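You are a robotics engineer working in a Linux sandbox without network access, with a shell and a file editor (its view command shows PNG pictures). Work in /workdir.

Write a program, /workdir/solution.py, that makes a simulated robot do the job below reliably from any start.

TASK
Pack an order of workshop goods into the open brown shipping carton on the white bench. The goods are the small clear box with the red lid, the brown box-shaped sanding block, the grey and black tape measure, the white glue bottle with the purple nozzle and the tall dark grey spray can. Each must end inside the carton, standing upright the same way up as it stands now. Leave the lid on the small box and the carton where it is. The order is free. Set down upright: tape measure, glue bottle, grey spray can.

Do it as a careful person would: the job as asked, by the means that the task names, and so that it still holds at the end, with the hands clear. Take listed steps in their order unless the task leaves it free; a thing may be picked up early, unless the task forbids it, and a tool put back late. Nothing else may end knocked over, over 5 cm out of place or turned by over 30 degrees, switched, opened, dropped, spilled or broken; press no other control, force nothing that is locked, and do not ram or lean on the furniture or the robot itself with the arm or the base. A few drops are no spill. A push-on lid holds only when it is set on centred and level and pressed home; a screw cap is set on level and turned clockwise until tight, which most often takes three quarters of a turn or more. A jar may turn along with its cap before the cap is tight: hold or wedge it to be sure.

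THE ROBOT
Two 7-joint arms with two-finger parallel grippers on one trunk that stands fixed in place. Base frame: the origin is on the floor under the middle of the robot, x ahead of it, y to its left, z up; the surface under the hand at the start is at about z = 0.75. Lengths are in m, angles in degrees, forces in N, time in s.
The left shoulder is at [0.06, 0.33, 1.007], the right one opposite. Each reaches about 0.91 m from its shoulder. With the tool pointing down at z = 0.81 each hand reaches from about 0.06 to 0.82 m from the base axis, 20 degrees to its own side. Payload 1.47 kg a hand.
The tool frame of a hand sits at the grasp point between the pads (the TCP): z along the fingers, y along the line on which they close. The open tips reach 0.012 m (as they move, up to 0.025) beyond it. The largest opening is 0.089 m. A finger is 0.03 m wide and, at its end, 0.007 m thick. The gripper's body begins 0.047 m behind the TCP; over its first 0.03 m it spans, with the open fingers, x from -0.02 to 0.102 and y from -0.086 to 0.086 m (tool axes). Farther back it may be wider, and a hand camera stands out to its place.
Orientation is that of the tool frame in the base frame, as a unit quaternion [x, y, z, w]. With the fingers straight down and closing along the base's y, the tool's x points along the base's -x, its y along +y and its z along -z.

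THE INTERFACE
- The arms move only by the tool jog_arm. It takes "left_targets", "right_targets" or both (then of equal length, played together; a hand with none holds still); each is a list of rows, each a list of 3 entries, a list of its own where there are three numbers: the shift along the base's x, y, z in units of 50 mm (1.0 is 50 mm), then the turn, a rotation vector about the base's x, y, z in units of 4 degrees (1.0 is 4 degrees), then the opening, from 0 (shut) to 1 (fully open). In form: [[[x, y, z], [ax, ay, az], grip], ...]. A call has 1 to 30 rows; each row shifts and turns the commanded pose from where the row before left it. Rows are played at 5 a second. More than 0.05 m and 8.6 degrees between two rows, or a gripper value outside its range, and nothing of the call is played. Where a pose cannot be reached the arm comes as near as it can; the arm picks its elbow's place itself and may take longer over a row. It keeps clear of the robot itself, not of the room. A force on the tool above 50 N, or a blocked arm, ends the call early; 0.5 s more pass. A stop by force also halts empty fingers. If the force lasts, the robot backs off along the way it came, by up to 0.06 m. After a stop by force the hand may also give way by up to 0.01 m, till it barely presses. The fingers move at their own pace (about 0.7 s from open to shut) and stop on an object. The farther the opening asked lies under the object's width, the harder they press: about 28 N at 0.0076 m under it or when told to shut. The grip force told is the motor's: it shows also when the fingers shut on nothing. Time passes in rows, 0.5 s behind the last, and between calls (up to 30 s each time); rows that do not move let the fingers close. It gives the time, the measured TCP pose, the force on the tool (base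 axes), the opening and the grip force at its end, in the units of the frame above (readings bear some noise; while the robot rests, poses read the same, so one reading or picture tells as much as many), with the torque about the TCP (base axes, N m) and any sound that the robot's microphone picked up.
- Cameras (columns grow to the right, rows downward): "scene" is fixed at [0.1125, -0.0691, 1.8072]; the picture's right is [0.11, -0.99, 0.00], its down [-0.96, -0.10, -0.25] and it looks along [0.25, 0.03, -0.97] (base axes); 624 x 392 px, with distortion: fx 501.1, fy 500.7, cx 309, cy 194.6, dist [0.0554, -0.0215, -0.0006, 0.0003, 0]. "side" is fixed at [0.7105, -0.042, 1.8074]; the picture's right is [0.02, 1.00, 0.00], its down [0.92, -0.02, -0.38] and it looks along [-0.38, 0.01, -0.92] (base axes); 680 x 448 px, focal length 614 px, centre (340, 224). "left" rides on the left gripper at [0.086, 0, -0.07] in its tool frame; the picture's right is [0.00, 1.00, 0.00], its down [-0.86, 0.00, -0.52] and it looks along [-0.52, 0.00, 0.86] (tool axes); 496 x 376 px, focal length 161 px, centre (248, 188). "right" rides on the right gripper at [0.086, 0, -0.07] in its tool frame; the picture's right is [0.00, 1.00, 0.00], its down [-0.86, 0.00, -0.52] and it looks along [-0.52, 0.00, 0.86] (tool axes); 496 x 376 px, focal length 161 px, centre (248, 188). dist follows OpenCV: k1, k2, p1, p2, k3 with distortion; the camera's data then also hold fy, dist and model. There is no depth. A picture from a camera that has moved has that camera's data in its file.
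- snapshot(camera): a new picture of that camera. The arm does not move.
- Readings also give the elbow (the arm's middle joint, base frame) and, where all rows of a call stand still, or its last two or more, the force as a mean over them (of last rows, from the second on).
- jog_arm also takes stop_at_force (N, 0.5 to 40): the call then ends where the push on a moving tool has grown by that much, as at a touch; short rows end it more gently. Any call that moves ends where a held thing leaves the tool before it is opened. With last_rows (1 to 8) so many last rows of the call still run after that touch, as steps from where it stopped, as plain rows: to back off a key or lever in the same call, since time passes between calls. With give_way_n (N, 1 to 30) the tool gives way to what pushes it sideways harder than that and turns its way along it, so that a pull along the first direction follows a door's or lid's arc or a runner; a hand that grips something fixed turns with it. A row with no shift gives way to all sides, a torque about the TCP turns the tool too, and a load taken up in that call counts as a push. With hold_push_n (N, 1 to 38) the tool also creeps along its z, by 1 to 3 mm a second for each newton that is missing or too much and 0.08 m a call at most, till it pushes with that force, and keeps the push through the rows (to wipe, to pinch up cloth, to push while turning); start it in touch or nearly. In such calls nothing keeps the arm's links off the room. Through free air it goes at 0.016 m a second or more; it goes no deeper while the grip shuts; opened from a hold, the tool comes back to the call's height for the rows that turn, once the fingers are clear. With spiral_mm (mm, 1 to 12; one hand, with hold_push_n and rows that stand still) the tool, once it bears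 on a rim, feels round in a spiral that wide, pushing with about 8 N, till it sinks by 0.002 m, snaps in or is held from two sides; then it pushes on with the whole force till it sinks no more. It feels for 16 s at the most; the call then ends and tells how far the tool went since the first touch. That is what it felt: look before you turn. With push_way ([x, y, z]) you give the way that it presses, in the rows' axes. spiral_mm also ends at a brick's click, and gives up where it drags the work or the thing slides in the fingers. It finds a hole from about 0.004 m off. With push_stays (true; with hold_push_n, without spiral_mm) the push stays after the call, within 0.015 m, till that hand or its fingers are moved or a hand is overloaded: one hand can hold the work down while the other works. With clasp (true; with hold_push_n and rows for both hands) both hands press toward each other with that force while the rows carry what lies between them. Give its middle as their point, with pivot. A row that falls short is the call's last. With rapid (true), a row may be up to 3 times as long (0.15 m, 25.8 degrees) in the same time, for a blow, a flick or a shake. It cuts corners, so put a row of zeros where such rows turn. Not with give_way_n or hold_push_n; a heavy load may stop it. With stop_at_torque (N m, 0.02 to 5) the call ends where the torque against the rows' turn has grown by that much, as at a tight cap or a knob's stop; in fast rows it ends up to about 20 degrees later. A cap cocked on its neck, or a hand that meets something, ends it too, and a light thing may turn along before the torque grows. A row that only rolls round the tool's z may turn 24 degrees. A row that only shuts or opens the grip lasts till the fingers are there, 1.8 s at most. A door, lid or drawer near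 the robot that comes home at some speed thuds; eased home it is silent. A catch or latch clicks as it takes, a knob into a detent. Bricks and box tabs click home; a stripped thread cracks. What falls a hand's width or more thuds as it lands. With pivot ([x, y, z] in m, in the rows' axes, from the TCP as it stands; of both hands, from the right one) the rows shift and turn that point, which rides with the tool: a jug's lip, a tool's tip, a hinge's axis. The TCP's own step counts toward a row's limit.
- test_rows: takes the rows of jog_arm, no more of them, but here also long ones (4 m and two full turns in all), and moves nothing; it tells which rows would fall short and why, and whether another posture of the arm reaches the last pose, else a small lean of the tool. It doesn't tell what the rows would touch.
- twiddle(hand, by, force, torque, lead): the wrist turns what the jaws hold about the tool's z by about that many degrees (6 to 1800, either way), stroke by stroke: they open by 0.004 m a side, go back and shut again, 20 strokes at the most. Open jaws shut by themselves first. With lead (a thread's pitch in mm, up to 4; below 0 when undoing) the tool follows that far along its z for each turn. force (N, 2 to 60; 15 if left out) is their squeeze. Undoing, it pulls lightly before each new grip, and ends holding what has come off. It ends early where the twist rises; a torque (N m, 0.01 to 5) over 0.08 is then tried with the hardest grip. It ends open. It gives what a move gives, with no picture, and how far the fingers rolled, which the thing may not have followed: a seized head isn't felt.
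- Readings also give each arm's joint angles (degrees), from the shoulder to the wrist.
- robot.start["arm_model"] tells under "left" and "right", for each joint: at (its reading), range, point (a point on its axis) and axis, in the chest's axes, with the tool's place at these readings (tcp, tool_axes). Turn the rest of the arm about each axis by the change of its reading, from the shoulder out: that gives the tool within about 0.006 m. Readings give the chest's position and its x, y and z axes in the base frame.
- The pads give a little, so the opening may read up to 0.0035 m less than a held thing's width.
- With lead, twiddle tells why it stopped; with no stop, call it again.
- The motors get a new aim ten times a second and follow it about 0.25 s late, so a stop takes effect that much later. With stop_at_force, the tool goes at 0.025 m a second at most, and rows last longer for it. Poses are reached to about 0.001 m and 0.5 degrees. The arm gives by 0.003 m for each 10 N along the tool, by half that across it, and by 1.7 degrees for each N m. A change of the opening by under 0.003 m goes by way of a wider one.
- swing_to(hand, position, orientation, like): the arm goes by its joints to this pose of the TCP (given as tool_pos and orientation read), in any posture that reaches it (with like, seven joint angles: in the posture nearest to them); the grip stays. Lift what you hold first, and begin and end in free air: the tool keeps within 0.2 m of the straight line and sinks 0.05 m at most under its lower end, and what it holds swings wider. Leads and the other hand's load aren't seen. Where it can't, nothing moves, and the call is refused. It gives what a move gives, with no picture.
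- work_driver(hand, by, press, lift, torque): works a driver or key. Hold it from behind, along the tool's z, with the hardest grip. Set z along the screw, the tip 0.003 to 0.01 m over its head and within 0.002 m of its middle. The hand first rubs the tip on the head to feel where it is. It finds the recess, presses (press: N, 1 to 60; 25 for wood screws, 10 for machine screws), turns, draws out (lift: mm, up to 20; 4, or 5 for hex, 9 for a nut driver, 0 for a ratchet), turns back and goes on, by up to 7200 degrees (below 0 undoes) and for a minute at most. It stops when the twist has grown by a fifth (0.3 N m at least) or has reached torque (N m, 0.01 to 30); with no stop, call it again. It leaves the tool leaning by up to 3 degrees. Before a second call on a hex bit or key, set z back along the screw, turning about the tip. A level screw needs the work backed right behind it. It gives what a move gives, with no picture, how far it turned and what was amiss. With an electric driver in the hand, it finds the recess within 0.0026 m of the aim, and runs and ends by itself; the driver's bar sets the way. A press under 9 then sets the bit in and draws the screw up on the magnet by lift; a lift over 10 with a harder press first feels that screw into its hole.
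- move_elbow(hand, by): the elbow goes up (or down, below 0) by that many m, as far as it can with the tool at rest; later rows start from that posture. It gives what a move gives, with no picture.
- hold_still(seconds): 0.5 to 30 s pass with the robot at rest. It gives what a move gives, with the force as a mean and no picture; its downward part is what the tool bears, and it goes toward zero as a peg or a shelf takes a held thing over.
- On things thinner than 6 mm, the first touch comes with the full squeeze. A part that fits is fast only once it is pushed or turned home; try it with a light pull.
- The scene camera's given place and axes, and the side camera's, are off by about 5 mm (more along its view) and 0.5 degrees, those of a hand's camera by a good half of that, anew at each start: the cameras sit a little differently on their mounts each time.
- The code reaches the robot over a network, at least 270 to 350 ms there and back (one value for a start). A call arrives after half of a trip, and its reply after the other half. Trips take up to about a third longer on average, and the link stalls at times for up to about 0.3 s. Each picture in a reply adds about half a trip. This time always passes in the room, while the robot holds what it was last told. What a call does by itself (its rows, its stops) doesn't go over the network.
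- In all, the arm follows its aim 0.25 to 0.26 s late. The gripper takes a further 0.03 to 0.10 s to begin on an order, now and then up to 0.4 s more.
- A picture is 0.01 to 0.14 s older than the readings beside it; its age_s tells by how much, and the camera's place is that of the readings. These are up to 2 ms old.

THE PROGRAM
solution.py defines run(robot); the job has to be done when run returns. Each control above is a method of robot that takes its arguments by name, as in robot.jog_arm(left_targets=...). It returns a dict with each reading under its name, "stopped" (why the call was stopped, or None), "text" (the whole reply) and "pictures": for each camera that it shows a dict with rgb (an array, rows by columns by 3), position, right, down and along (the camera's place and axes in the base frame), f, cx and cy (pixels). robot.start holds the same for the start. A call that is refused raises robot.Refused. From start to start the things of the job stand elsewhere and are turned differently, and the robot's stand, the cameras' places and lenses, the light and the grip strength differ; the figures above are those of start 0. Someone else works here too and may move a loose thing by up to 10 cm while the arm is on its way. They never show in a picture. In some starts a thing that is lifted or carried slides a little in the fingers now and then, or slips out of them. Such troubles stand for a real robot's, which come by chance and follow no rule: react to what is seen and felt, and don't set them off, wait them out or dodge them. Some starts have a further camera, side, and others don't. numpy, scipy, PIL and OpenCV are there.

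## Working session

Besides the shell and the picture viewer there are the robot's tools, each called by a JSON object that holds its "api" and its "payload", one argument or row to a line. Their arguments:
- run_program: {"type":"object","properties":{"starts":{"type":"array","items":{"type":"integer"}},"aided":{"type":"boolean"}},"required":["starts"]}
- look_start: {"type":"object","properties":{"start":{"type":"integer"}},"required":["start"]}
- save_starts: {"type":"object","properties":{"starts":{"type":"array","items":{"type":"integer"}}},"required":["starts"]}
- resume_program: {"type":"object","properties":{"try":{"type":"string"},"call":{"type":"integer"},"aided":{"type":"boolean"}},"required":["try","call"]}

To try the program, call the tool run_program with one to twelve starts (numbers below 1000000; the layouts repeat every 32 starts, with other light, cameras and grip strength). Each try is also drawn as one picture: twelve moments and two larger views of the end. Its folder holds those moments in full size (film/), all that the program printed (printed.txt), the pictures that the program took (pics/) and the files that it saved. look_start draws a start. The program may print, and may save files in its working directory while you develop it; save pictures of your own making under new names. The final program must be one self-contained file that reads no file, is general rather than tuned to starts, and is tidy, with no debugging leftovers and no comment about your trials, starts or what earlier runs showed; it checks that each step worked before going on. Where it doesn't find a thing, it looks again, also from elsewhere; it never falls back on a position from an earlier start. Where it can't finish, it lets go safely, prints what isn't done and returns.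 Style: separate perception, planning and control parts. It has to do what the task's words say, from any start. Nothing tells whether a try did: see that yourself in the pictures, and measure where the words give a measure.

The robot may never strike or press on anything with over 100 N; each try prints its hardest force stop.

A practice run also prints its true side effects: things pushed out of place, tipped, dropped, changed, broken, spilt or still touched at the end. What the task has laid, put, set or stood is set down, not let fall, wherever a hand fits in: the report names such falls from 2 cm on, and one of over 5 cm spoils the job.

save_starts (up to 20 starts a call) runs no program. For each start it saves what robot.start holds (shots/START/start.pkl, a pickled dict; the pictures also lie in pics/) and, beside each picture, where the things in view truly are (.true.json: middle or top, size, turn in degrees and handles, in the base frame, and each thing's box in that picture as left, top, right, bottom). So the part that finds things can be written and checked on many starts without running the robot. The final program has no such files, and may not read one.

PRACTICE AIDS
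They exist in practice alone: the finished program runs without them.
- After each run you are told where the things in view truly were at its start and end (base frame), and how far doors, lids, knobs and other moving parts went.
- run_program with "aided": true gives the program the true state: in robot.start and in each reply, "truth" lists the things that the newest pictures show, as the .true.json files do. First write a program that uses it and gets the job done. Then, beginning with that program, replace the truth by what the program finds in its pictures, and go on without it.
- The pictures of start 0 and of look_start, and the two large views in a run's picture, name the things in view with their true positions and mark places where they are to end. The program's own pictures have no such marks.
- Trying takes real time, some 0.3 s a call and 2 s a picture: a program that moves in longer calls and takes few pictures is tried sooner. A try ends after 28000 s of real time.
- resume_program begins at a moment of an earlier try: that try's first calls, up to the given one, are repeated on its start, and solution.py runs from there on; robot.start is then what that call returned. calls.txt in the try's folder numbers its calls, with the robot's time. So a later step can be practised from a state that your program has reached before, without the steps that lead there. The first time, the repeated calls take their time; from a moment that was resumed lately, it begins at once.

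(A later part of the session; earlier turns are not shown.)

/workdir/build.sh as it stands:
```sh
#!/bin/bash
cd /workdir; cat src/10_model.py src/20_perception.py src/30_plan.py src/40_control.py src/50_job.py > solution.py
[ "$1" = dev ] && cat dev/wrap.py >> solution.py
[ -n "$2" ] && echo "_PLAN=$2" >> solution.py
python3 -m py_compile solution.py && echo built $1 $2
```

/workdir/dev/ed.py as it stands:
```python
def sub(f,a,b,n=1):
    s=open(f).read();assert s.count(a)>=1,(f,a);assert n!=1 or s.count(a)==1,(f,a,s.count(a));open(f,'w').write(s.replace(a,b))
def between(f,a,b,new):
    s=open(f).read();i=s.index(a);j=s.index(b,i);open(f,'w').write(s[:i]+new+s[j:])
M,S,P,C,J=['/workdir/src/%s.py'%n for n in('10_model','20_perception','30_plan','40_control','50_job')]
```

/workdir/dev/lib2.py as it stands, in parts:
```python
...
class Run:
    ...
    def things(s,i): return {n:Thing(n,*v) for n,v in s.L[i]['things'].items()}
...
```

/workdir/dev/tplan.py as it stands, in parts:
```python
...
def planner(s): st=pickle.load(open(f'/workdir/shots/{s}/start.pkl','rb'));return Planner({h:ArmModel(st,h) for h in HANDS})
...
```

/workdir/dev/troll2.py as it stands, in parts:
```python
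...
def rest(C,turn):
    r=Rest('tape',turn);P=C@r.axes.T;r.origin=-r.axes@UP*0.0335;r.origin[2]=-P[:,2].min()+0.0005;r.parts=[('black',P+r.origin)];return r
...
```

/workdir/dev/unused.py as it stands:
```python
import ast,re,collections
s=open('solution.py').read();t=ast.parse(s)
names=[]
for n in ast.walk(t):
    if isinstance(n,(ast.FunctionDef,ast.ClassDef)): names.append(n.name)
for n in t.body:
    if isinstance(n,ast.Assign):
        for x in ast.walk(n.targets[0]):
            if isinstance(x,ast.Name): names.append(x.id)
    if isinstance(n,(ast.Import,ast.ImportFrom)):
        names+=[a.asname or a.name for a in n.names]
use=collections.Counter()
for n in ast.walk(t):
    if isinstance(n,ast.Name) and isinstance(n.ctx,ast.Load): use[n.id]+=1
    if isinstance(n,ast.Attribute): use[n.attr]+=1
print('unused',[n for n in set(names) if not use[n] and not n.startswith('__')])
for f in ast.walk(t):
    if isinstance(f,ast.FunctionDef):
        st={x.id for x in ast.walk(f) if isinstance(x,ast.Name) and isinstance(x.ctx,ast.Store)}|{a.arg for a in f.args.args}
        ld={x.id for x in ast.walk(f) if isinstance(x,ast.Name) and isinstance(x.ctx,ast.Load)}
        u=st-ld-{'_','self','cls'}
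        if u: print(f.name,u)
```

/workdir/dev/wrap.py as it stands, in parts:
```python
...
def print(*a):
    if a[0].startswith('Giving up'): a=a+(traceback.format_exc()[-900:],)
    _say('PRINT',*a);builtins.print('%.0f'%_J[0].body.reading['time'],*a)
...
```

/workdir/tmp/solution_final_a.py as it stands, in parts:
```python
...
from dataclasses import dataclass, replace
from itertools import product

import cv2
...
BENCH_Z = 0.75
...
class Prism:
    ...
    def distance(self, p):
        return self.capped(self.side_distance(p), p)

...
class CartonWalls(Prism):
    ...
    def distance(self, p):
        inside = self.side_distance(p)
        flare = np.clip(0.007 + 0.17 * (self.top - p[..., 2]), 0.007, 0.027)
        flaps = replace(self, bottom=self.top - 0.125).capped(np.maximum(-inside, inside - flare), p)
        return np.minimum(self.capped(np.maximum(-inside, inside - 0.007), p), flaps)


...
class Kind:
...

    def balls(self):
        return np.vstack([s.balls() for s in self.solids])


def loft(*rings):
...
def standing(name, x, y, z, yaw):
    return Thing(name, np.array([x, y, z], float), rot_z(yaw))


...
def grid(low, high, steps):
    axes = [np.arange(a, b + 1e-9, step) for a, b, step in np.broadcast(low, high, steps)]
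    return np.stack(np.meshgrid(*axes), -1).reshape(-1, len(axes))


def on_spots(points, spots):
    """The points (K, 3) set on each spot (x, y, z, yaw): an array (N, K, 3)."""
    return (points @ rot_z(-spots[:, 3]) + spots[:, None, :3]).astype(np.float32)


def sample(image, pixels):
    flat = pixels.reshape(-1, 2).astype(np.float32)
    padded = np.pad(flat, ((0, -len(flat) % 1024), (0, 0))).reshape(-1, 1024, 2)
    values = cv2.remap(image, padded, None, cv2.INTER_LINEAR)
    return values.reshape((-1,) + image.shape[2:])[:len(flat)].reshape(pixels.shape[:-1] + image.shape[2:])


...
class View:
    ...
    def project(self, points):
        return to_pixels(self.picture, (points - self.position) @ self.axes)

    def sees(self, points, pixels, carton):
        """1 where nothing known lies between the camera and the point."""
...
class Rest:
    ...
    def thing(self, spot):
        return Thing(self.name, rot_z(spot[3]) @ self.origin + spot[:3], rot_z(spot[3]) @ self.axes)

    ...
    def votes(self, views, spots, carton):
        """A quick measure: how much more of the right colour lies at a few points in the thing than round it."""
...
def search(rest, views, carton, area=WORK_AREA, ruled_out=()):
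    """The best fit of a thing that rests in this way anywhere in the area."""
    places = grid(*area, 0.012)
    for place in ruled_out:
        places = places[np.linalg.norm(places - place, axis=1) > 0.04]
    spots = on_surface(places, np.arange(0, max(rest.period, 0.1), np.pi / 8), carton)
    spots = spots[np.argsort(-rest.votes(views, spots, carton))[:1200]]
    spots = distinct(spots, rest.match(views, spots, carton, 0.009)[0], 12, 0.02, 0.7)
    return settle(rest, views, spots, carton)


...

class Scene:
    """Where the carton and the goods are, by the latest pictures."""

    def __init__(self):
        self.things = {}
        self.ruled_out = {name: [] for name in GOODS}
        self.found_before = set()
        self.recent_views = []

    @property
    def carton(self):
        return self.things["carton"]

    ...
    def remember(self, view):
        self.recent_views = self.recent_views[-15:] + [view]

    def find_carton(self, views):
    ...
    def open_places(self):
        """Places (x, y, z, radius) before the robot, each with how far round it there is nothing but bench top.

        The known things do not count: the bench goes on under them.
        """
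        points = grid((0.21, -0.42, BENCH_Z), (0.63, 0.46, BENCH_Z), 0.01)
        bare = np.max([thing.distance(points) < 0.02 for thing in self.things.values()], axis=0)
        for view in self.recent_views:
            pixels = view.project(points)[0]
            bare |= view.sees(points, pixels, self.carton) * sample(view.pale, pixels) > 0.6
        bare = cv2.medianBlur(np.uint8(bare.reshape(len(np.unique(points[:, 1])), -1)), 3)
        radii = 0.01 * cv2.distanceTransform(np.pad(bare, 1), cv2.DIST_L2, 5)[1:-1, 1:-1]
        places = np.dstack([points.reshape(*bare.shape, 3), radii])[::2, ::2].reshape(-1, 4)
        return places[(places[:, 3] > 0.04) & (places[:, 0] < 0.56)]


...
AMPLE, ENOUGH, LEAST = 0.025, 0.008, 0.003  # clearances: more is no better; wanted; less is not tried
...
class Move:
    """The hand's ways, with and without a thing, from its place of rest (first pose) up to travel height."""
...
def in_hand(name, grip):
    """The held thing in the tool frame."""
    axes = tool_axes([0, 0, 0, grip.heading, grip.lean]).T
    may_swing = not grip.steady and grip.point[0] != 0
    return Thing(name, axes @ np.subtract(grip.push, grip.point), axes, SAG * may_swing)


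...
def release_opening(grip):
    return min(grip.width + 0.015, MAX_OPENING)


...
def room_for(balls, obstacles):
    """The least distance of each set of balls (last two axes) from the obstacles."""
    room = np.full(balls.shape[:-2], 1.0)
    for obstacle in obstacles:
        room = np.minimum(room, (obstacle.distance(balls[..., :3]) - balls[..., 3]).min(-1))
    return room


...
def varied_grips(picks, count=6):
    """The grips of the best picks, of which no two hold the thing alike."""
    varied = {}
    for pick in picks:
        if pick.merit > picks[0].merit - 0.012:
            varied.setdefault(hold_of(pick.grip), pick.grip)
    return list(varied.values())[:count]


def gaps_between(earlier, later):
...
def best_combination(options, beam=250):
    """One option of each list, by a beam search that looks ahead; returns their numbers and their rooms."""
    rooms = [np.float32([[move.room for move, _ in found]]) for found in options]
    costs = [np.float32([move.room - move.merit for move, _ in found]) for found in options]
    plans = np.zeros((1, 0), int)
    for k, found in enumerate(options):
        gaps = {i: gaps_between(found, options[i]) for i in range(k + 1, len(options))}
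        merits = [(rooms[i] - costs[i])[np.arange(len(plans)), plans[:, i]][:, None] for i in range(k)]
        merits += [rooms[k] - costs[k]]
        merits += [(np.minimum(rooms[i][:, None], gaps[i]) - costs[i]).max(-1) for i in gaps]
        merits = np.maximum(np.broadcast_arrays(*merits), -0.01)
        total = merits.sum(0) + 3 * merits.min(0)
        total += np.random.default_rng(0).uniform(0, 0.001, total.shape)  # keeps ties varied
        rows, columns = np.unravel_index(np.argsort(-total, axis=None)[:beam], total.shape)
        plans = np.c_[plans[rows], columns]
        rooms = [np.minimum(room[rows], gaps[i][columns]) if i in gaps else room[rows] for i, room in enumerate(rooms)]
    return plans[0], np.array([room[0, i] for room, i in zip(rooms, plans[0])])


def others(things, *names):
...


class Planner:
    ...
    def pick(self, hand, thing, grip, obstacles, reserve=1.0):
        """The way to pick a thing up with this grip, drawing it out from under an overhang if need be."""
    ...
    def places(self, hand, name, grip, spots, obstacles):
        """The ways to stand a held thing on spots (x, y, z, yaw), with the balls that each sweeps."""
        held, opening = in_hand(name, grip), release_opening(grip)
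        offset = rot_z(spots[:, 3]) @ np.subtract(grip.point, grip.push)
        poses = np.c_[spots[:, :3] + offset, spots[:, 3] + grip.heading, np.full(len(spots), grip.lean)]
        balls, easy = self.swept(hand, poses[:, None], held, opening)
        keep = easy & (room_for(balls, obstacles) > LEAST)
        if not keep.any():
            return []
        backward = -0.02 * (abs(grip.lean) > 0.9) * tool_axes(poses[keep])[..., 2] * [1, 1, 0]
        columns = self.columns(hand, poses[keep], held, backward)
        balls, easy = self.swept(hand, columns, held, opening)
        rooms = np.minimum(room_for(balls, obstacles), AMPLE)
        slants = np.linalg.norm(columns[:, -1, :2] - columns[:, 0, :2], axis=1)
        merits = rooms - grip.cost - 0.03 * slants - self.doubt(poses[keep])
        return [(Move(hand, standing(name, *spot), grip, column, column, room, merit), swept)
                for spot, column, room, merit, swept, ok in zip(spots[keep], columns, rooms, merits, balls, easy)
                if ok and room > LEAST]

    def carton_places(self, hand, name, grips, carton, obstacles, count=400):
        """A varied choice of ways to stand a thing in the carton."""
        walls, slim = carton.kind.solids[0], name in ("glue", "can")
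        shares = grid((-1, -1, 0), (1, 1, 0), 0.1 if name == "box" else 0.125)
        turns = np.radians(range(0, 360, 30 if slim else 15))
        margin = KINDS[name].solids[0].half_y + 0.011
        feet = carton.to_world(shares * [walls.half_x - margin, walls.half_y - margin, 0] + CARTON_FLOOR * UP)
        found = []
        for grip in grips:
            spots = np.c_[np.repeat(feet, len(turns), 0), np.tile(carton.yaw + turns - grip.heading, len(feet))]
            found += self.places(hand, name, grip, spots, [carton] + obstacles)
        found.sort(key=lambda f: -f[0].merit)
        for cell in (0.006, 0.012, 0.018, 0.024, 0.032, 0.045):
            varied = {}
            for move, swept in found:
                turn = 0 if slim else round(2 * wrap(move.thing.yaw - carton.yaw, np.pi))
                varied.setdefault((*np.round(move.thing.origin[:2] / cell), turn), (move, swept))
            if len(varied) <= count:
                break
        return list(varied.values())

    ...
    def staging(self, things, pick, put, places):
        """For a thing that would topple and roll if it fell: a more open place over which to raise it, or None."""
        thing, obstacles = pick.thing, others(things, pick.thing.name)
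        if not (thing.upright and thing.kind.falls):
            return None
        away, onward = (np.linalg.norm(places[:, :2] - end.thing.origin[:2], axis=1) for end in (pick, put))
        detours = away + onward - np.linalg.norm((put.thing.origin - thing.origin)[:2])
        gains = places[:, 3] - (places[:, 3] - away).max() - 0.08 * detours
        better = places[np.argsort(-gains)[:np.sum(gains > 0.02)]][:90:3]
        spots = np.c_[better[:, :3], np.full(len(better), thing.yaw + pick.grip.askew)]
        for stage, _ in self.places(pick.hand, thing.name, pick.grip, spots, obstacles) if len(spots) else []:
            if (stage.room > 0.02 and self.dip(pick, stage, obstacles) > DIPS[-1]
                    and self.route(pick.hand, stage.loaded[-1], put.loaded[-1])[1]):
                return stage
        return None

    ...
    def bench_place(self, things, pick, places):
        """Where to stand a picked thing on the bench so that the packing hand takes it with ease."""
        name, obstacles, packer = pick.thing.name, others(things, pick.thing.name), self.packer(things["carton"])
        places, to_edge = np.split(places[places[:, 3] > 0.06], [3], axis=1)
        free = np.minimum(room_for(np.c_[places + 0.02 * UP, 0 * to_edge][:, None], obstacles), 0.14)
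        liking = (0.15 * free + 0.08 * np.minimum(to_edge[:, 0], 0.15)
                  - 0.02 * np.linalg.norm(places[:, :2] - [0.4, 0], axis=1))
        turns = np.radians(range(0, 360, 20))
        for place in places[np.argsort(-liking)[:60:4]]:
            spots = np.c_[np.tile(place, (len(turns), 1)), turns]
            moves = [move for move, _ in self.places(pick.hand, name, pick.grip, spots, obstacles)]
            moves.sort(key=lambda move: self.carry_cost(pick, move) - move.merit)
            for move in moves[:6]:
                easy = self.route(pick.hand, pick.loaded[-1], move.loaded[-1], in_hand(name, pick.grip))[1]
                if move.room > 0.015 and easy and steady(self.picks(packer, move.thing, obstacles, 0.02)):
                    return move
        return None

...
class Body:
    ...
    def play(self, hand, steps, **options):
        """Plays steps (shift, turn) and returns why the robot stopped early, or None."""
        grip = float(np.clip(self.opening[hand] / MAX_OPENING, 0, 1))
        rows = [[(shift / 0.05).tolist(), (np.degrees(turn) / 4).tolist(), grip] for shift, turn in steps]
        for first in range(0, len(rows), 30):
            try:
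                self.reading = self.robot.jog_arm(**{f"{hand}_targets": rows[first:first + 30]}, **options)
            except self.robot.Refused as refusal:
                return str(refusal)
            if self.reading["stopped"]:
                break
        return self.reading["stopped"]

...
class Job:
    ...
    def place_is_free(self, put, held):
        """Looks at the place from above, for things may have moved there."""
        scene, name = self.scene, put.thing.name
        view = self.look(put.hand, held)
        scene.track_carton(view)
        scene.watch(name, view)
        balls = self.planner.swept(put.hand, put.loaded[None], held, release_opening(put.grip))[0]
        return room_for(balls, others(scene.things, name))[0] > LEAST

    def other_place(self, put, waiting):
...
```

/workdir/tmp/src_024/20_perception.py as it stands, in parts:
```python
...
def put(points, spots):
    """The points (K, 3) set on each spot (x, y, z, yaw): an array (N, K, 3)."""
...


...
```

```bash
cd /workdir && cat dev/lib2.py; cat dev/wrap.py; cat dev/tplan.py; ls dev
```

```text
import time,sys,pickle,glob
for f in('src/10_model','src/20_perception','src/30_plan','dev/data'): exec(open(f'/workdir/{f}.py').read())
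np.set_printoptions(precision=3,suppress=True,linewidth=200)
NM={'peg box':'box','sanding block':'block','tape measure':'tape','glue bottle':'glue','grey primer can':'can','carton':'carton'}
def tru(tr): return {NM[t['name']]:t for t in tr or [] if t['name'] in NM}
class Run:
    def __init__(s,d,limit=120):
        d=glob.glob('/workdir/runs/'+d)[0];s.name=d.split('/')[-1];D=pickle.load(open(d+'/log2.pkl','rb'));s.L=D['log'][:limit];s.start=D['start'];T=tru(s.start.get('truth'))
        for e in s.L:
            T=dict(T);T.update(tru(e['truth']));e['T']=T
        s.C={}
        for h in HANDS:
            I=[i for i,e in enumerate(s.L) if e['cam']==h and e['tag'].startswith('look_over')][:2]
            if I: s.C[h]=HandCamera([s.pic(i) for i in I])
    def pic(s,i): p=dict(s.L[i]['pic']);p['rgb']=cv2.imdecode(p['rgb'],1);return p
    def view(s,i):
        e=s.L[i];return View(s.pic(i),s.C[e['cam']],e['reading'][e['cam']+'_width'],Thing(*e['held']) if e['held'] else None,s.things(i).get('carton'))
    def things(s,i): return {n:Thing(n,*v) for n,v in s.L[i]['things'].items()}
    def true(s,i,n):
        t=s.L[i]['T'][n];c=t.get('centre',t.get('top'))
        return standing(n,c[0],c[1],0.75 if n=='carton' else c[2]-KINDS[n].height/2+(0.004 if n=='box' else 0),np.radians(t['yaw']))
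    def err(s,i,th):
        t=s.L[i]['T'][th.name];c=np.array(t.get('centre',t.get('top')))
        return '(%.0f,%.0f,%.0f°)'%(*((th.middle-c)[:2]*1000),0 if th.name=='can' else np.degrees(wrap(th.yaw-np.radians(t['yaw']),np.pi)))
def draw(v,things,col=(0,255,0),im=None):
    if im is None: im=v.picture['rgb'].copy();im[v.clear<.5]//=2
    for t in things:
        P=[t.to_world(c) for _,c in t.kind.parts] or [t.to_world(ring(.1645,.1245,0,.22))]
        for p in P: cv2.polylines(im,[cv2.convexHull((v.project(p)[0]*8).round().astype(np.int32))],True,col,1,cv2.LINE_AA,3)
    return im

# ---------------- development wrapper ----------------
import pickle,time,builtins,traceback,sys as _sys
_LOG=open('log.txt','w');np.set_printoptions(precision=3,suppress=True,linewidth=200)
_NM={'peg box':'box','sanding block':'block','tape measure':'tape','glue bottle':'glue','grey primer can':'can','carton':'carton','measuring jug':'jug','latex dish':'dish'}
_N=[0];_MAX=420;_T={};_L=[];_J=[]
def _stack(n=3):
    f=_sys._getframe(2);o=[]
    while f and len(o)<n:
        if f.f_code.co_name not in('picture','look','play','follow','feel','descend','<lambda>','w','<listcomp>','jog_arm','snapshot'): o.append(f.f_code.co_name)
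        f=f.f_back
    return '<'.join(o)
def _say(*a): builtins.print('%.0f'%_J[0].body.reading['time'] if _J else '',*a,file=_LOG,flush=True)
def print(*a):
    if a[0].startswith('Giving up'): a=a+(traceback.format_exc()[-900:],)
    _say('PRINT',*a);builtins.print('%.0f'%_J[0].body.reading['time'],*a)
def _th(t):
    s='%s(%.3f,%.3f,%.0f%s)'%(t.name,*t.middle[:2],np.degrees(t.yaw),'' if t.upright else ',lying')
    if t.name in _T:
        u=_T[t.name];c=np.array(u.get('centre',u.get('top')));e=(t.middle-c)[:2]*1000
        s+='[e %.0f,%.0f,%.0f%s]'%(*e,0 if t.name=='can' else np.degrees(wrap(t.yaw-np.radians(u['yaw']),np.pi)),' tilt%.0f'%u['tilt'] if u.get('tilt',0)>3 else '')
    return s
_INJ={};_PLAN=None
def _inject(kw):
    f=_sys._getframe(2);names=[];held=None
    while f:
        names.append(f.f_code.co_name)
        if f.f_code.co_name=='set_down': held=f.f_locals.get('held');put=f.f_locals.get('put')
        f=f.f_back
    if held is None or held.name not in _INJ: return
    phase,share=_INJ[held.name];key=[a for a in kw if a.endswith('_targets')][0];rows=kw[key]
    if rows[0][2]!=0 or len(rows)<8: return
    if names[2:4]!={'lift':['rise','set_down'],'carry':['travel','set_down'],'lower':['feel','descend']}[phase]: return
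    k=min(int(share*len(rows)),len(rows)-5);g=min((_J[0].body.width(key[:-8])+0.012)/0.089,1)
    for r in rows[k:k+2]: r[2]=g
    _say('INJECT',held.name,phase,share,k,len(rows));del _INJ[held.name]
_LOOSE={}
_hl=Job.hangs_loose
def _loose(s,pick):
    n=pick.thing.name
    if n in _LOOSE:
        _LOOSE[n]-=1
        if _LOOSE[n]<=0:
            _LOOSE[n]=999;_say('FAKE loose',n);return True
    o=_hl(s,pick)
    if o: _say('LOOSE',n)
    return o
Job.hangs_loose=_loose
class _Proxy:
    def __init__(s,r): s.r=r;s.start=r.start;s.Refused=r.Refused;s.take(r.start)
    def take(s,o):
        for t in o.get('truth') or []:
            if t['name'] in _NM: _T[_NM[t['name']]]=t
    def __getattr__(s,k):
        f=getattr(s.r,k)
        def g(**kw):
            _N[0]+=1
            if _N[0]>_MAX: raise SystemExit('call limit')
            if k=='jog_arm' and _INJ: _inject(kw)
            try: o=f(**kw)
            except s.Refused as e: _say('REFUSED',k,str(e)[:200]);raise
            s.take(o)
            if k=='snapshot':
                c=kw['camera'];p=dict(o['pictures'][c]);p['rgb']=cv2.imencode('.png',p['rgb'])[1]
                _L.append(dict(cam=c,tag=_stack(),pic=p,truth=o.get('truth'),reading={a:b for a,b in _J[0].body.reading.items() if a not in('pictures','truth','text')},things={n:(t.origin,t.axes) for n,t in _J[0].scene.things.items()},held=None))
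                _say('  pic',len(_L)-1,c,_stack())
            else:
                h=kw.get('hand') or('left' if 'left_targets' in kw else 'right')
                p=tool_pose(np.array(o[h+'_tool_pos']),Rotation.from_quat(o[h+'_orientation']).as_matrix())
                _say('   ',k[:3],h[0],_stack(2),p[:3],np.degrees(p[3:]).round(),'w',o[h+'_width'],'F',o[h+'_force'],'elb %.0f'%(100*_J[0].planner.arms[h].elbow_error(np.radians(o[h+'_joint angles']),p)),(o['stopped'] or '')[:70],*[str(o[a])[:80] for a in o if 'reach' in a or 'sound' in a])
            return o
        return g
def _patch(cls,name,show):
    f=getattr(cls,name)
    def w(self,*a,**k):
        t0=time.process_time();o=f(self,*a,**k);m=show(self,a,o)
        if m: _say(' ',name,m,'cpu %.1f'%(time.process_time()-t0))
        return o
    setattr(cls,name,w)
def _si(s): return _th(s.thing)+' q%.2f c%.1f'%(s.quality,s.cover)
def _mv(m): return '%s %s room %.0f lean %.0f pose %s'%(m.hand,_th(m.thing),m.room*1000,np.degrees(m.grip.lean),m.loaded[0])
def _held(s,a,o):
    if len(a)>2 and a[2] is not None: _L[-1]['held']=(a[2].name,a[2].origin,a[2].axes)
_patch(Job,'view',_held)
_patch(Scene,'nearby',lambda s,a,o:_si(o))
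_patch(Scene,'refit',lambda s,a,o:_si(o))
_patch(Scene,'has_moved',lambda s,a,o:str(o)+' '+_si(s.in_place(a[0],[a[1]])))
_patch(Scene,'find',lambda s,a,o:_si(s.in_place(a[0],a[1])) if a[0] in s.things else a[0]+' not found')
_patch(Scene,'tell_roll',lambda s,a,o:_th(s.things[a[0]])+' %d views'%len(a[1]))
_patch(Planner,'dip',lambda s,a,o:str(o) if o else '')
_patch(Scene,'find_carton',lambda s,a,o:_th(s.carton) if 'carton' in s.things else 'none')
_patch(Scene,'find_vessels',lambda s,a,o:' '.join(_th(s.things[n]) for n in VESSELS if n in s.things))
_patch(Scene,'track_carton',lambda s,a,o:_th(s.carton))
_patch(Planner,'next_step',lambda s,a,o:'none' if not o else 'SLIDE %s %s %s %s'%(o.hand,_th(o.thing),o.first[0],o.last[0]) if isinstance(o,Slide) else ' -> '.join(_mv(m) for m in o))
def run(robot):
    job=Job(_Proxy(robot));_J.append(job)
    if _PLAN:
        rng=np.random.default_rng(int(abs(sum(robot.start['left_tool_pos']))*1e4)+_PLAN['seed'])
        for n in rng.choice(_PLAN['names'],_PLAN['count'],replace=False): _INJ[str(n)]=(str(rng.choice(_PLAN['phases'])),round(rng.uniform(.15,.7),2))
        _LOOSE.update(_PLAN.get('loose',{}));print('inject',_INJ)
    try: job.run()
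    except (Exception,SystemExit): print(traceback.format_exc()[-900:])
    finally:
        _say('END',*[_th(t) for t in job.scene.things.values()])
        pickle.dump(dict(log=_L,start={k:v for k,v in robot.start.items() if k!='pictures'}),open('log2.pkl','wb'))
import pickle,json,glob,time,sys
for f in ('10_model','20_perception','30_plan'): exec(open(f'/workdir/src/{f}.py').read())
NM={'peg box':'box','sanding block':'block','tape measure':'tape','glue bottle':'glue','grey primer can':'can','carton':'carton','lid':'box','measuring jug':'jug','latex dish':'dish'}
def truth(s):
    W={}
    for f in glob.glob(f'/workdir/shots/{s}/pics/*.true.json'):
        for t in json.load(open(f))['things']:
            if t['name'] in NM:
                c=t.get('centre',t.get('top'));W[NM[t['name']]]=standing(NM[t['name']],c[0],c[1],0.75,np.radians(t['yaw']))
    if 'jug' in W: W['jug']=replace(W['jug'],origin=W['jug'].origin+[-.013,.007,0])
    return W
def places_of(W):
    PL=grid((0.31,-0.36,.75),(0.55,0.44,.75),0.02);edge=W['jug'].origin[1]+0.22 if 'jug' in W else 0.46
    r=np.min([PL[:,0]-0.265,0.64-PL[:,0],min(edge,0.47)-PL[:,1],PL[:,1]+0.43,W['carton'].kind.solids[0].side_distance(W['carton'].to_own(PL))+0.02],axis=0)
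    return np.c_[PL,r][r>0.04]
def sim(P,W,limit=9):
    out=[]
    for i in range(limit):
        wait=[n for n in GOODS if not(W[n].upright and lies_in(W['carton'],W[n].origin))]
        if not wait: return out
        PL=places_of(W);t=P.next_step(W,wait,PL)
        if not t: return out+['STUCK']
        if isinstance(t,Slide):
            sh=(t.last[0]-t.first[0])[:3];n=t.thing.name;out.append('SLIDE %s %s lean %.0f'%(n,sh[:2].round(3),np.degrees(t.first[0,4])));W[n]=replace(t.thing,origin=t.thing.origin+sh);continue
        pk,put=t;n=pk.thing.name
        r=room_for(P.swept(put.hand,put.loaded[None],in_hand(n,put.grip),release_opening(put.grip))[0],others(W,n))[0]
        d=P.dip(pk,put,others(W,n));st=None if d>DIPS[-1] else P.staging(W,pk,put,PL);rad=lambda m:100*(PL[:,3]-np.linalg.norm(PL[:,:2]-m.thing.origin[:2],axis=1)).max()
        if KINDS[n].falls and d<0.1: out.append('[%.0f%s]'%(rad(pk),'>%.0f'%rad(st) if st else ''))
        ok=P.route(pk.hand,pk.loaded[-1],put.loaded[-1],in_hand(n,pk.grip))[1]
        out.append('%s%s%s(%.0f,%.0f,%d°)%s'%(n,'' if pk.hand=='right' else '/L','' if lies_in(W['carton'],put.thing.origin) else '>bench',pk.room*1000,r*1000,round(np.degrees(pk.grip.lean))+(1000 if n=='glue' and pk.grip.point[2]==0.1 else 0)*np.sign(pk.grip.lean),('' if ok else '!route')+('!SAG' if not pk.grip.steady else '')));W[n]=put.thing
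    return out+['LOOP']
def planner(s): st=pickle.load(open(f'/workdir/shots/{s}/start.pkl','rb'));return Planner({h:ArmModel(st,h) for h in HANDS})
if __name__=='__main__':
  for s in sys.argv[1:]:
    t0=time.time();print(s,*sim(planner(s),truth(s)),'%.0fs'%(time.time()-t0),flush=True)
cam.py
colstat.py
crop.py
data.py
e1.py
e10.py
e2.py
e3.py
e4.py
e5.py
e6.py
e7.py
e8.py
e9.py
ed.py
grid.py
job1.py
jug.py
lg.sh
lib2.py
moved.py
pivots.py
show.py
showfit.py
skews.py
slides.py
tat.py
tbias.py
tcarton.py
theld.py
tjug.py
tjug2.py
tloc.py
tmoved.py
tperc.py
tplan.py
troll.py
troll2.py
troll3.py
troute.py
tshape.py
tslide.py
tslide_show.py
unused.py
w2.py
widths.py
wrap.py
xlib.py
```

View /workdir/runs/033_start107/film.png

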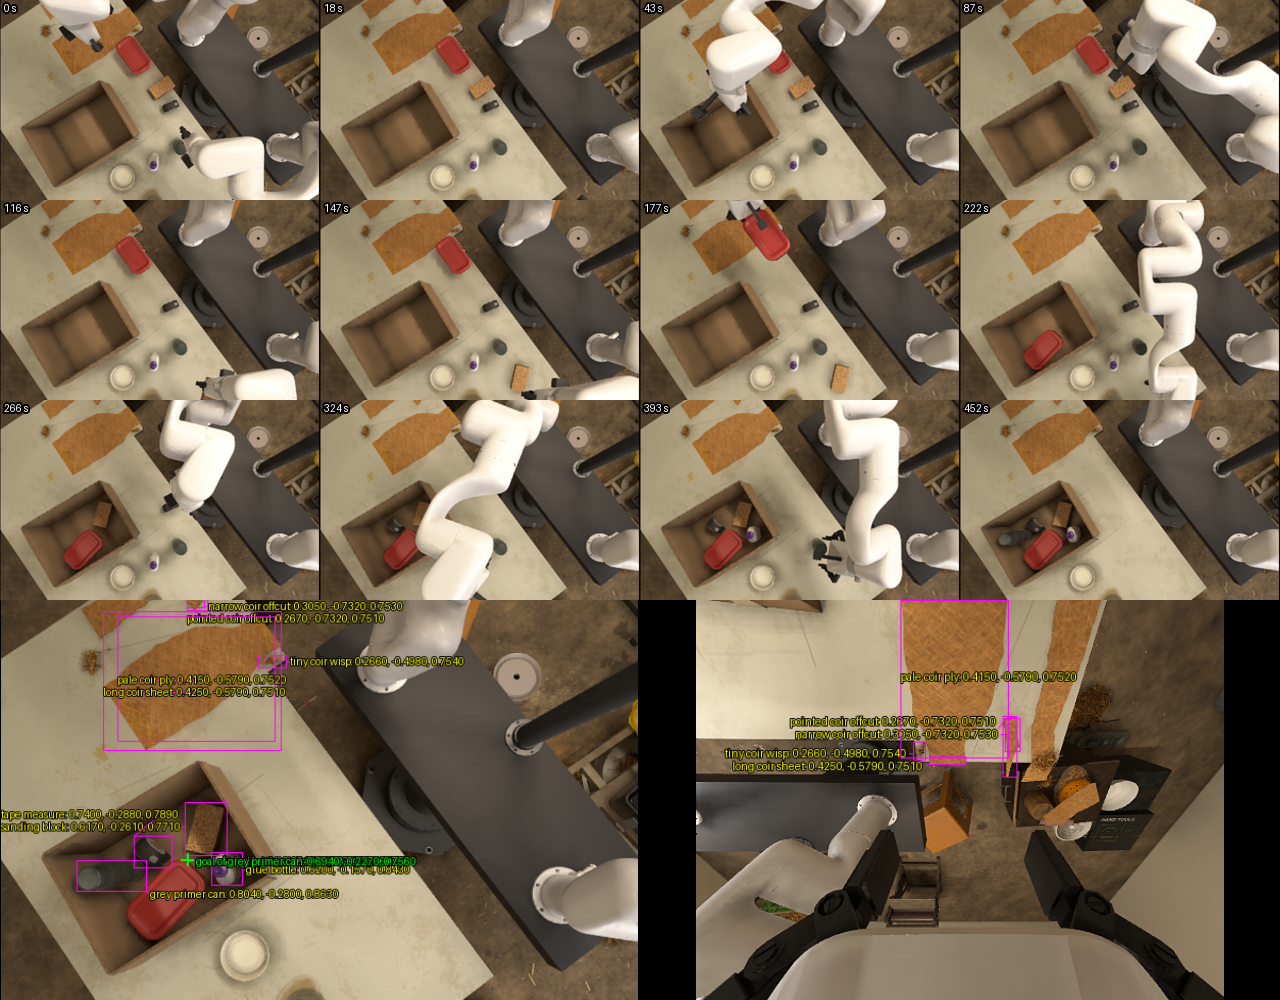

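View /workdir/runs/033_start111/film.png

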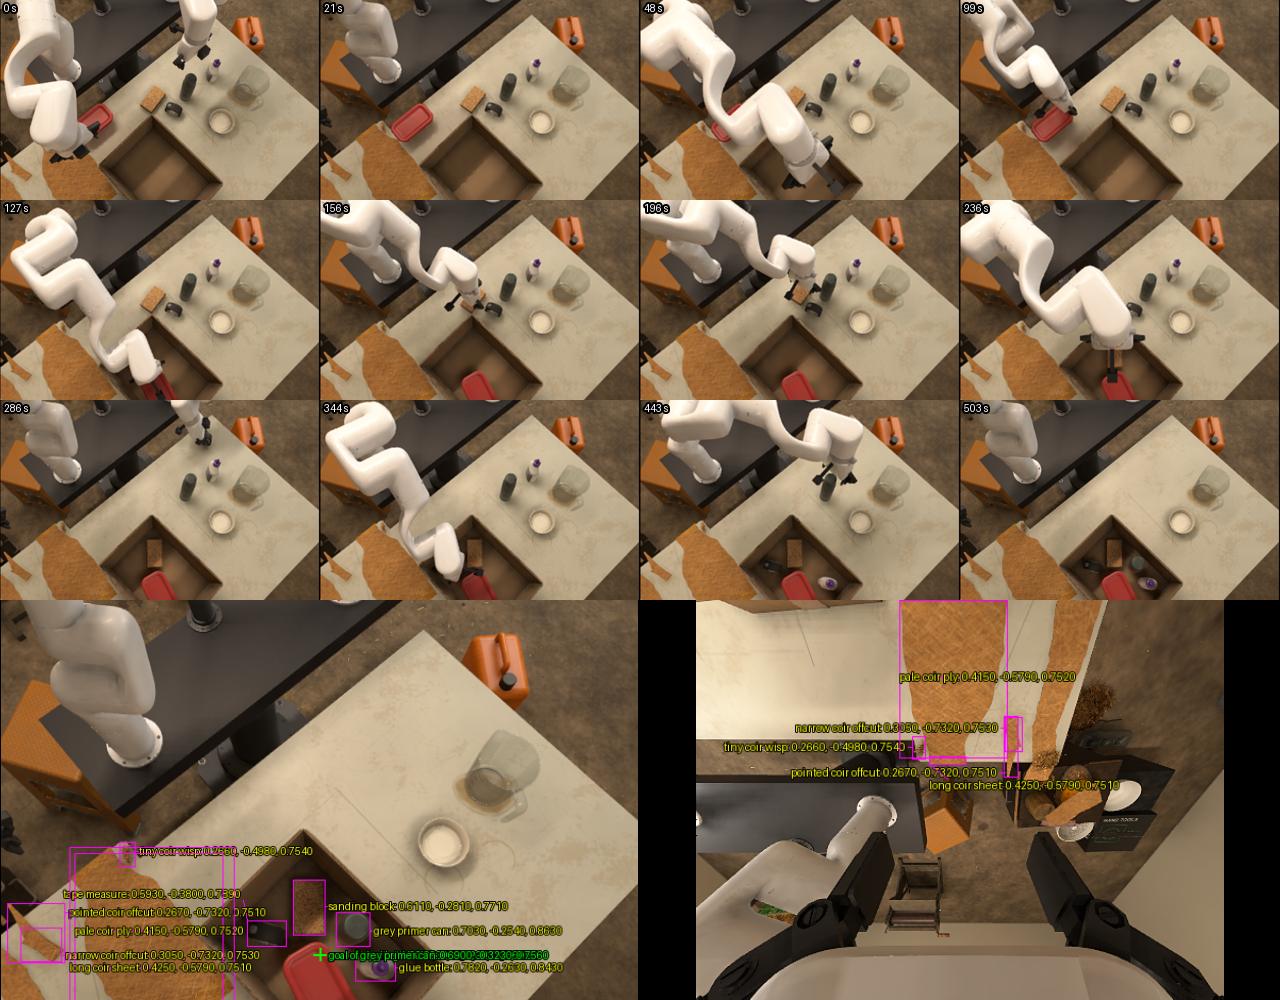

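```bash
cd /workdir && (python3 dev/tplan.py 0 5 9 11 17 23 > tmp/plan_before.txt 2>&1); cat tmp/plan_before.txt; cat > tmp/e.py <<'EOF'
exec(open('/workdir/dev/ed.py').read())
# perception
sub(S,'''    spots = spots[np.argsort(-rest.votes(views, spots, carton))[:1200]]
''','''    votes = np.concatenate([rest.votes(views, batch, carton) for batch in batches(spots, 4000)])
    spots = spots[np.argsort(-votes)[:1200]]
''')
sub(S,'''def on_spots(points, spots):''','''def batches(rows, size):
    """The rows in portions, which keeps the arrays made from them small."""
    return (rows[first:first + size] for first in range(0, len(rows), size))


def on_spots(points, spots):''')
sub(S,'''class Scene:
    """Where the carton and the goods are, by the latest pictures."""
''','''class Scene:
    """Where the carton and the goods are, by the latest pictures."""
    BENCH_POINTS = grid((0.21, -0.42, BENCH_Z), (0.63, 0.46, BENCH_Z), 0.01)
''')
sub(S,'''        self.recent_views = []
''','''        self.seen_bare = []
''')
sub(S,'''        self.recent_views = self.recent_views[-15:] + [view]
''','''        """Keeps, for the latest views, at which points they show bare bench top."""
        pixels = view.project(self.BENCH_POINTS)[0]
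        seen = view.sees(self.BENCH_POINTS, pixels, self.things.get("carton"))
        self.seen_bare = self.seen_bare[-15:] + [seen * sample(view.pale, pixels) > 0.6]
''')
sub(S,'''        points = grid((0.21, -0.42, BENCH_Z), (0.63, 0.46, BENCH_Z), 0.01)
        bare = np.max([thing.distance(points) < 0.02 for thing in self.things.values()], axis=0)
        for view in self.recent_views:
            pixels = view.project(points)[0]
            bare |= view.sees(points, pixels, self.carton) * sample(view.pale, pixels) > 0.6
''','''        points = self.BENCH_POINTS
        bare = np.max(self.seen_bare + [thing.distance(points) < 0.02 for thing in self.things.values()], axis=0)
''')
# planner
sub(P,'''        merits += [(np.minimum(rooms[i][:, None], gaps[i]) - costs[i]).max(-1) for i in gaps]
''','''        merits += [np.array([(np.minimum(room, gaps[i]) - costs[i]).max(-1) for room in rooms[i]]) for i in gaps]
''')
sub(P,'''        """The ways to stand a held thing on spots (x, y, z, yaw), with the balls that each sweeps."""
''','''        """The ways to stand a held thing on spots (x, y, z, yaw)."""
''')
sub(P,'''        return [(Move(hand, standing(name, *spot), grip, column, column, room, merit), swept)
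                for spot, column, room, merit, swept, ok in zip(spots[keep], columns, rooms, merits, balls, easy)
                if ok and room > LEAST]
''','''        return [Move(hand, standing(name, *spot), grip, column, column, room, merit)
                for spot, column, room, merit, ok in zip(spots[keep], columns, rooms, merits, easy)
                if ok and room > LEAST]

    def swept_by(self, put):
        held = in_hand(put.thing.name, put.grip)
        return self.swept(put.hand, put.loaded[None], held, release_opening(put.grip))[0][0]
''')
sub(P,'''        """A varied choice of ways to stand a thing in the carton."""
''','''        """A varied choice of ways to stand a thing in the carton, with the balls that each sweeps."""
''')
sub(P,'''            found += self.places(hand, name, grip, spots, [carton] + obstacles)
        found.sort(key=lambda f: -f[0].merit)
''','''            for batch in batches(spots, 600):
                found += self.places(hand, name, grip, batch, [carton] + obstacles)
        found.sort(key=lambda move: -move.merit)
''')
sub(P,'''            for move, swept in found:
''','''            for move in found:
''')
sub(P,'''turn), (move, swept))
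''','''turn), move)
''')
sub(P,'''        return list(varied.values())

    def route''','''        return [(move, self.swept_by(move)) for move in varied.values()]

    def route''')
sub(P,'''        for stage, _ in self.places(''','''        for stage in self.places(''')
sub(P,'''            moves = [move for move, _ in self.places(pick.hand, name, pick.grip, spots, obstacles)]
''','''            moves = self.places(pick.hand, name, pick.grip, spots, obstacles)
''')
sub(J,'''        balls = self.planner.swept(put.hand, put.loaded[None], held, release_opening(put.grip))[0]
        return room_for(balls, others(scene.things, name))[0] > LEAST
''','''        return room_for(self.planner.swept_by(put), others(scene.things, name)) > LEAST
''')
sub(M,'''from itertools import product
''','''from functools import cache
from itertools import product
''')
sub(M,'''    def balls(self):
        return np.vstack([s.balls() for s in self.solids])
''','''    @cache
    def balls(self):
        return np.vstack([s.balls() for s in self.solids])
''')
sub(C,'''        for first in range(0, len(rows), 30):
            try:
                self.reading = self.robot.jog_arm(**{f"{hand}_targets": rows[first:first + 30]}, **options)
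''','''        for batch in batches(rows, 30):
            try:
                self.reading = self.robot.jog_arm(**{f"{hand}_targets": batch}, **options)
''')
sub(S,'''    """The rows in portions, which keeps the arrays made from them small."""
''','''    """The rows in portions of at most this size."""
''')
EOF
python3 tmp/e.py && grep -n "places(" src/*.py | grep -v "def \|open_places\|carton_places"; python3 dev/tmem.py; python3 --version
```

```text
0 box(25,10,0°) block(25,16,0°) [14] tape(19,17,0°) [14>19] glue(25,19,1030°) [11>19] can(25,20,0°) 19s
5 box(25,23,0°) block(10,12,0°) [8>17] tape(25,12,30°) [14] glue(25,14,1030°) [14>19] can(25,13,0°) 19s
9 box(24,13,0°) block(24,12,0°) [6>15] tape(25,12,30°) [17] glue(25,16,-1035°) [14>19] can(25,20,30°) 17s
11 box(25,13,0°) block(8,11,0°) [8] tape(25,12,30°) [9>17] glue(25,30,30°) [16>19] can(25,20,0°) 17s
17 box(25,10,0°) block(25,12,0°) [11>19] tape(25,18,0°) [11>19] glue(25,25,30°) [18] can(25,8,0°) 16s
23 box(25,16,0°) block/L>bench(23,29,-30°) block(25,12,0°) [6] tape(22,17,0°) [9>19] glue(25,19,-1035°) [10>19] can(25,22,0°) 17s
src/30_plan.py:276:                found += self.places(hand, name, grip, batch, [carton] + obstacles)
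src/30_plan.py:326:        for stage in self.places(pick.hand, thing.name, pick.grip, spots, obstacles) if len(spots) else []:
src/30_plan.py:386:            moves = self.places(pick.hand, name, pick.grip, spots, obstacles)
rss after import 82
camera           kept 0 MB peak 30 MB cpu 0.0
6 views          kept 79 MB peak 95 MB cpu 0.5
find_carton      kept 0 MB peak 52 MB cpu 5.6
find box         kept 0 MB peak 20 MB cpu 1.2
find block       kept 0 MB peak 14 MB cpu 1.2
find tape        kept 0 MB peak 13 MB cpu 2.8
find glue        kept 0 MB peak 22 MB cpu 7.0
find can         kept 0 MB peak 17 MB cpu 4.6
vessels          kept 0 MB peak 75 MB cpu 2.0
find glue again  kept 0 MB peak 22 MB cpu 30.9
open             kept 0 MB peak 0 MB cpu 0.0
next_step        kept 0 MB peak 62 MB cpu 19.1
[('carton', array([ 0.623, -0.103,  0.75 ]), np.float64(1.57092)), ('box', array([ 0.35 , -0.288,  0.75 ]), np.float64(1.57619)), ('block', array([ 0.36 , -0.082,  0.75 ]), np.float64(0.61287)), ('tape', array([0.542, 0.134, 0.75 ]), np.float64(0.71221)), ('can', array([0.382, 0.026, 0.75 ]), np.float64(0.0)), ('jug', array([0.671, 0.296, 0.75 ]), np.float64(0.0)), ('dish', array([0.702, 0.116, 0.75 ]), np.float64(0.0)), ('glue', array([0.436, 0.436, 0.75 ]), np.float64(2.42602))] 538.2637826004627 [ 0.351 -0.376  0.81  -1.565  0.   ] [ 0.648 -0.132  0.816  4.451  0.   ]
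maxrss 288
Python 3.13.15
```

```bash
cd /workdir && (python3 dev/tplan.py 0 5 9 11 17 23 > tmp/plan_after.txt 2>&1 &) ; cat > dev/topen.py <<'EOF'
exec(open('/workdir/dev/lib2.py').read())
for d in sorted(glob.glob('/workdir/runs/032_*')):
    R=Run(d.split('/')[-1],22);A,B=Scene(),Scene();out=[]
    T=R.things(7)
    for i in range(6):
        v=R.view(i);A.things=R.things(i);A.remember(v);B.things=T;B.remember(v)
    A.things=T;a,b=A.open_places(),B.open_places()
    print(R.name,len(a),len(b),a.shape==b.shape and np.abs(a-b).max().round(3),flush=True)
EOF
python3 dev/topen.py; sleep 100; cat tmp/plan_after.txt; diff <(sed 's/ [0-9]*s$//' tmp/plan_before.txt) <(sed 's/ [0-9]*s$//' tmp/plan_after.txt) && echo same
```

```text
032_start68 404 404 0.0
032_start70 432 423 False
032_start73 409 409 0.0
032_start75 423 417 False
032_start77 429 429 0.006
032_start86 402 391 False
032_start89 453 453 0.0
032_start90 457 457 0.0
032_start93 440 440 0.0
0 box(25,10,0°) block(25,16,0°) [14] tape(19,17,0°) [14>19] glue(25,19,1030°) [11>19] can(25,20,0°) 19s
5 box(25,23,0°) block(10,12,0°) [8>17] tape(25,12,30°) [14] glue(25,14,1030°) [14>19] can(25,13,0°) 18s
9 box(24,13,0°) block(24,12,0°) [6>15] tape(25,12,30°) [17] glue(25,16,-1035°) [14>19] can(25,20,30°) 17s
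11 box(25,13,0°) block(8,11,0°) [8] tape(25,12,30°) [9>17] glue(25,30,30°) [16>19] can(25,20,0°) 16s
17 box(25,10,0°) block(25,12,0°) [11>19] tape(25,18,0°) [11>19] glue(25,25,30°) [18] can(25,8,0°) 16s
23 box(25,16,0°) block/L>bench(23,29,-30°) block(25,12,0°) [6] tape(22,17,0°) [9>19] glue(25,19,-1035°) [10>19] can(25,22,0°) 17s
same
```

```bash
cd /workdir && cat > dev/topen.py <<'EOF'
exec(open('/workdir/dev/lib2.py').read())
for d in ('032_start70','032_start75','032_start86'):
    R=Run(d,22);A,B=Scene(),Scene();T=R.things(7)
    for i in range(6):
        v=R.view(i);A.things=R.things(i);A.remember(v);B.things=T;B.remember(v)
    A.things=T;a,b=A.open_places(),B.open_places();D={tuple(p[:2].round(2)):p[3] for p in b}
    ch=[(*p[:2].round(2),round(D.get(tuple(p[:2].round(2)),0),3),p[3].round(3)) for p in a if abs(D.get(tuple(p[:2].round(2)),0.04)-p[3])>0.004]
    print(d,T['carton'].origin,round(np.degrees(T['carton'].yaw)),len(ch));print(np.array(ch)[np.argsort([c[2]-c[3] for c in ch])[:8]])
EOF
python3 dev/topen.py
```

```text
032_start70 [ 0.673 -0.213  0.75 ] -6 13
[[ 0.49  -0.36   0.     0.07 ]
 [ 0.51  -0.36   0.     0.066]
 [ 0.53  -0.36   0.     0.062]
 [ 0.55  -0.36   0.     0.06 ]
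 [ 0.53  -0.38   0.     0.05 ]
 [ 0.55  -0.38   0.     0.05 ]
 [ 0.51  -0.34   0.     0.05 ]
 [ 0.51  -0.38   0.     0.05 ]]
032_start75 [ 0.694 -0.229  0.75 ] -4 9
[[ 0.51  -0.36   0.     0.064]
 [ 0.51  -0.38   0.     0.05 ]
 [ 0.55  -0.38   0.     0.05 ]
 [ 0.53  -0.38   0.     0.05 ]
 [ 0.53  -0.36   0.     0.05 ]
 [ 0.49  -0.36   0.052  0.07 ]
 [ 0.47  -0.34   0.076  0.086]
 [ 0.49  -0.34   0.058  0.066]]
032_start86 [ 0.622 -0.154  0.75 ] 90 17
[[ 0.51  -0.36   0.     0.07 ]
 [ 0.53  -0.36   0.     0.07 ]
 [ 0.49  -0.36   0.     0.07 ]
 [ 0.55  -0.36   0.     0.07 ]
 [ 0.51  -0.34   0.     0.058]
 [ 0.53  -0.34   0.     0.052]
 [ 0.53  -0.38   0.     0.05 ]
 [ 0.51  -0.38   0.     0.05 ]]
```

```bash
cd /workdir && ./build.sh && python3 dev/unused.py; awk 'length>120{print FILENAME": "FNR}' solution.py; cp -r src tmp/src_034; cp solution.py tmp/solution_final_b.py; md5sum solution.py
```

```text
built
unused []
749280f6d2bfa5badacda1bdd7e6b6c9  solution.py
```

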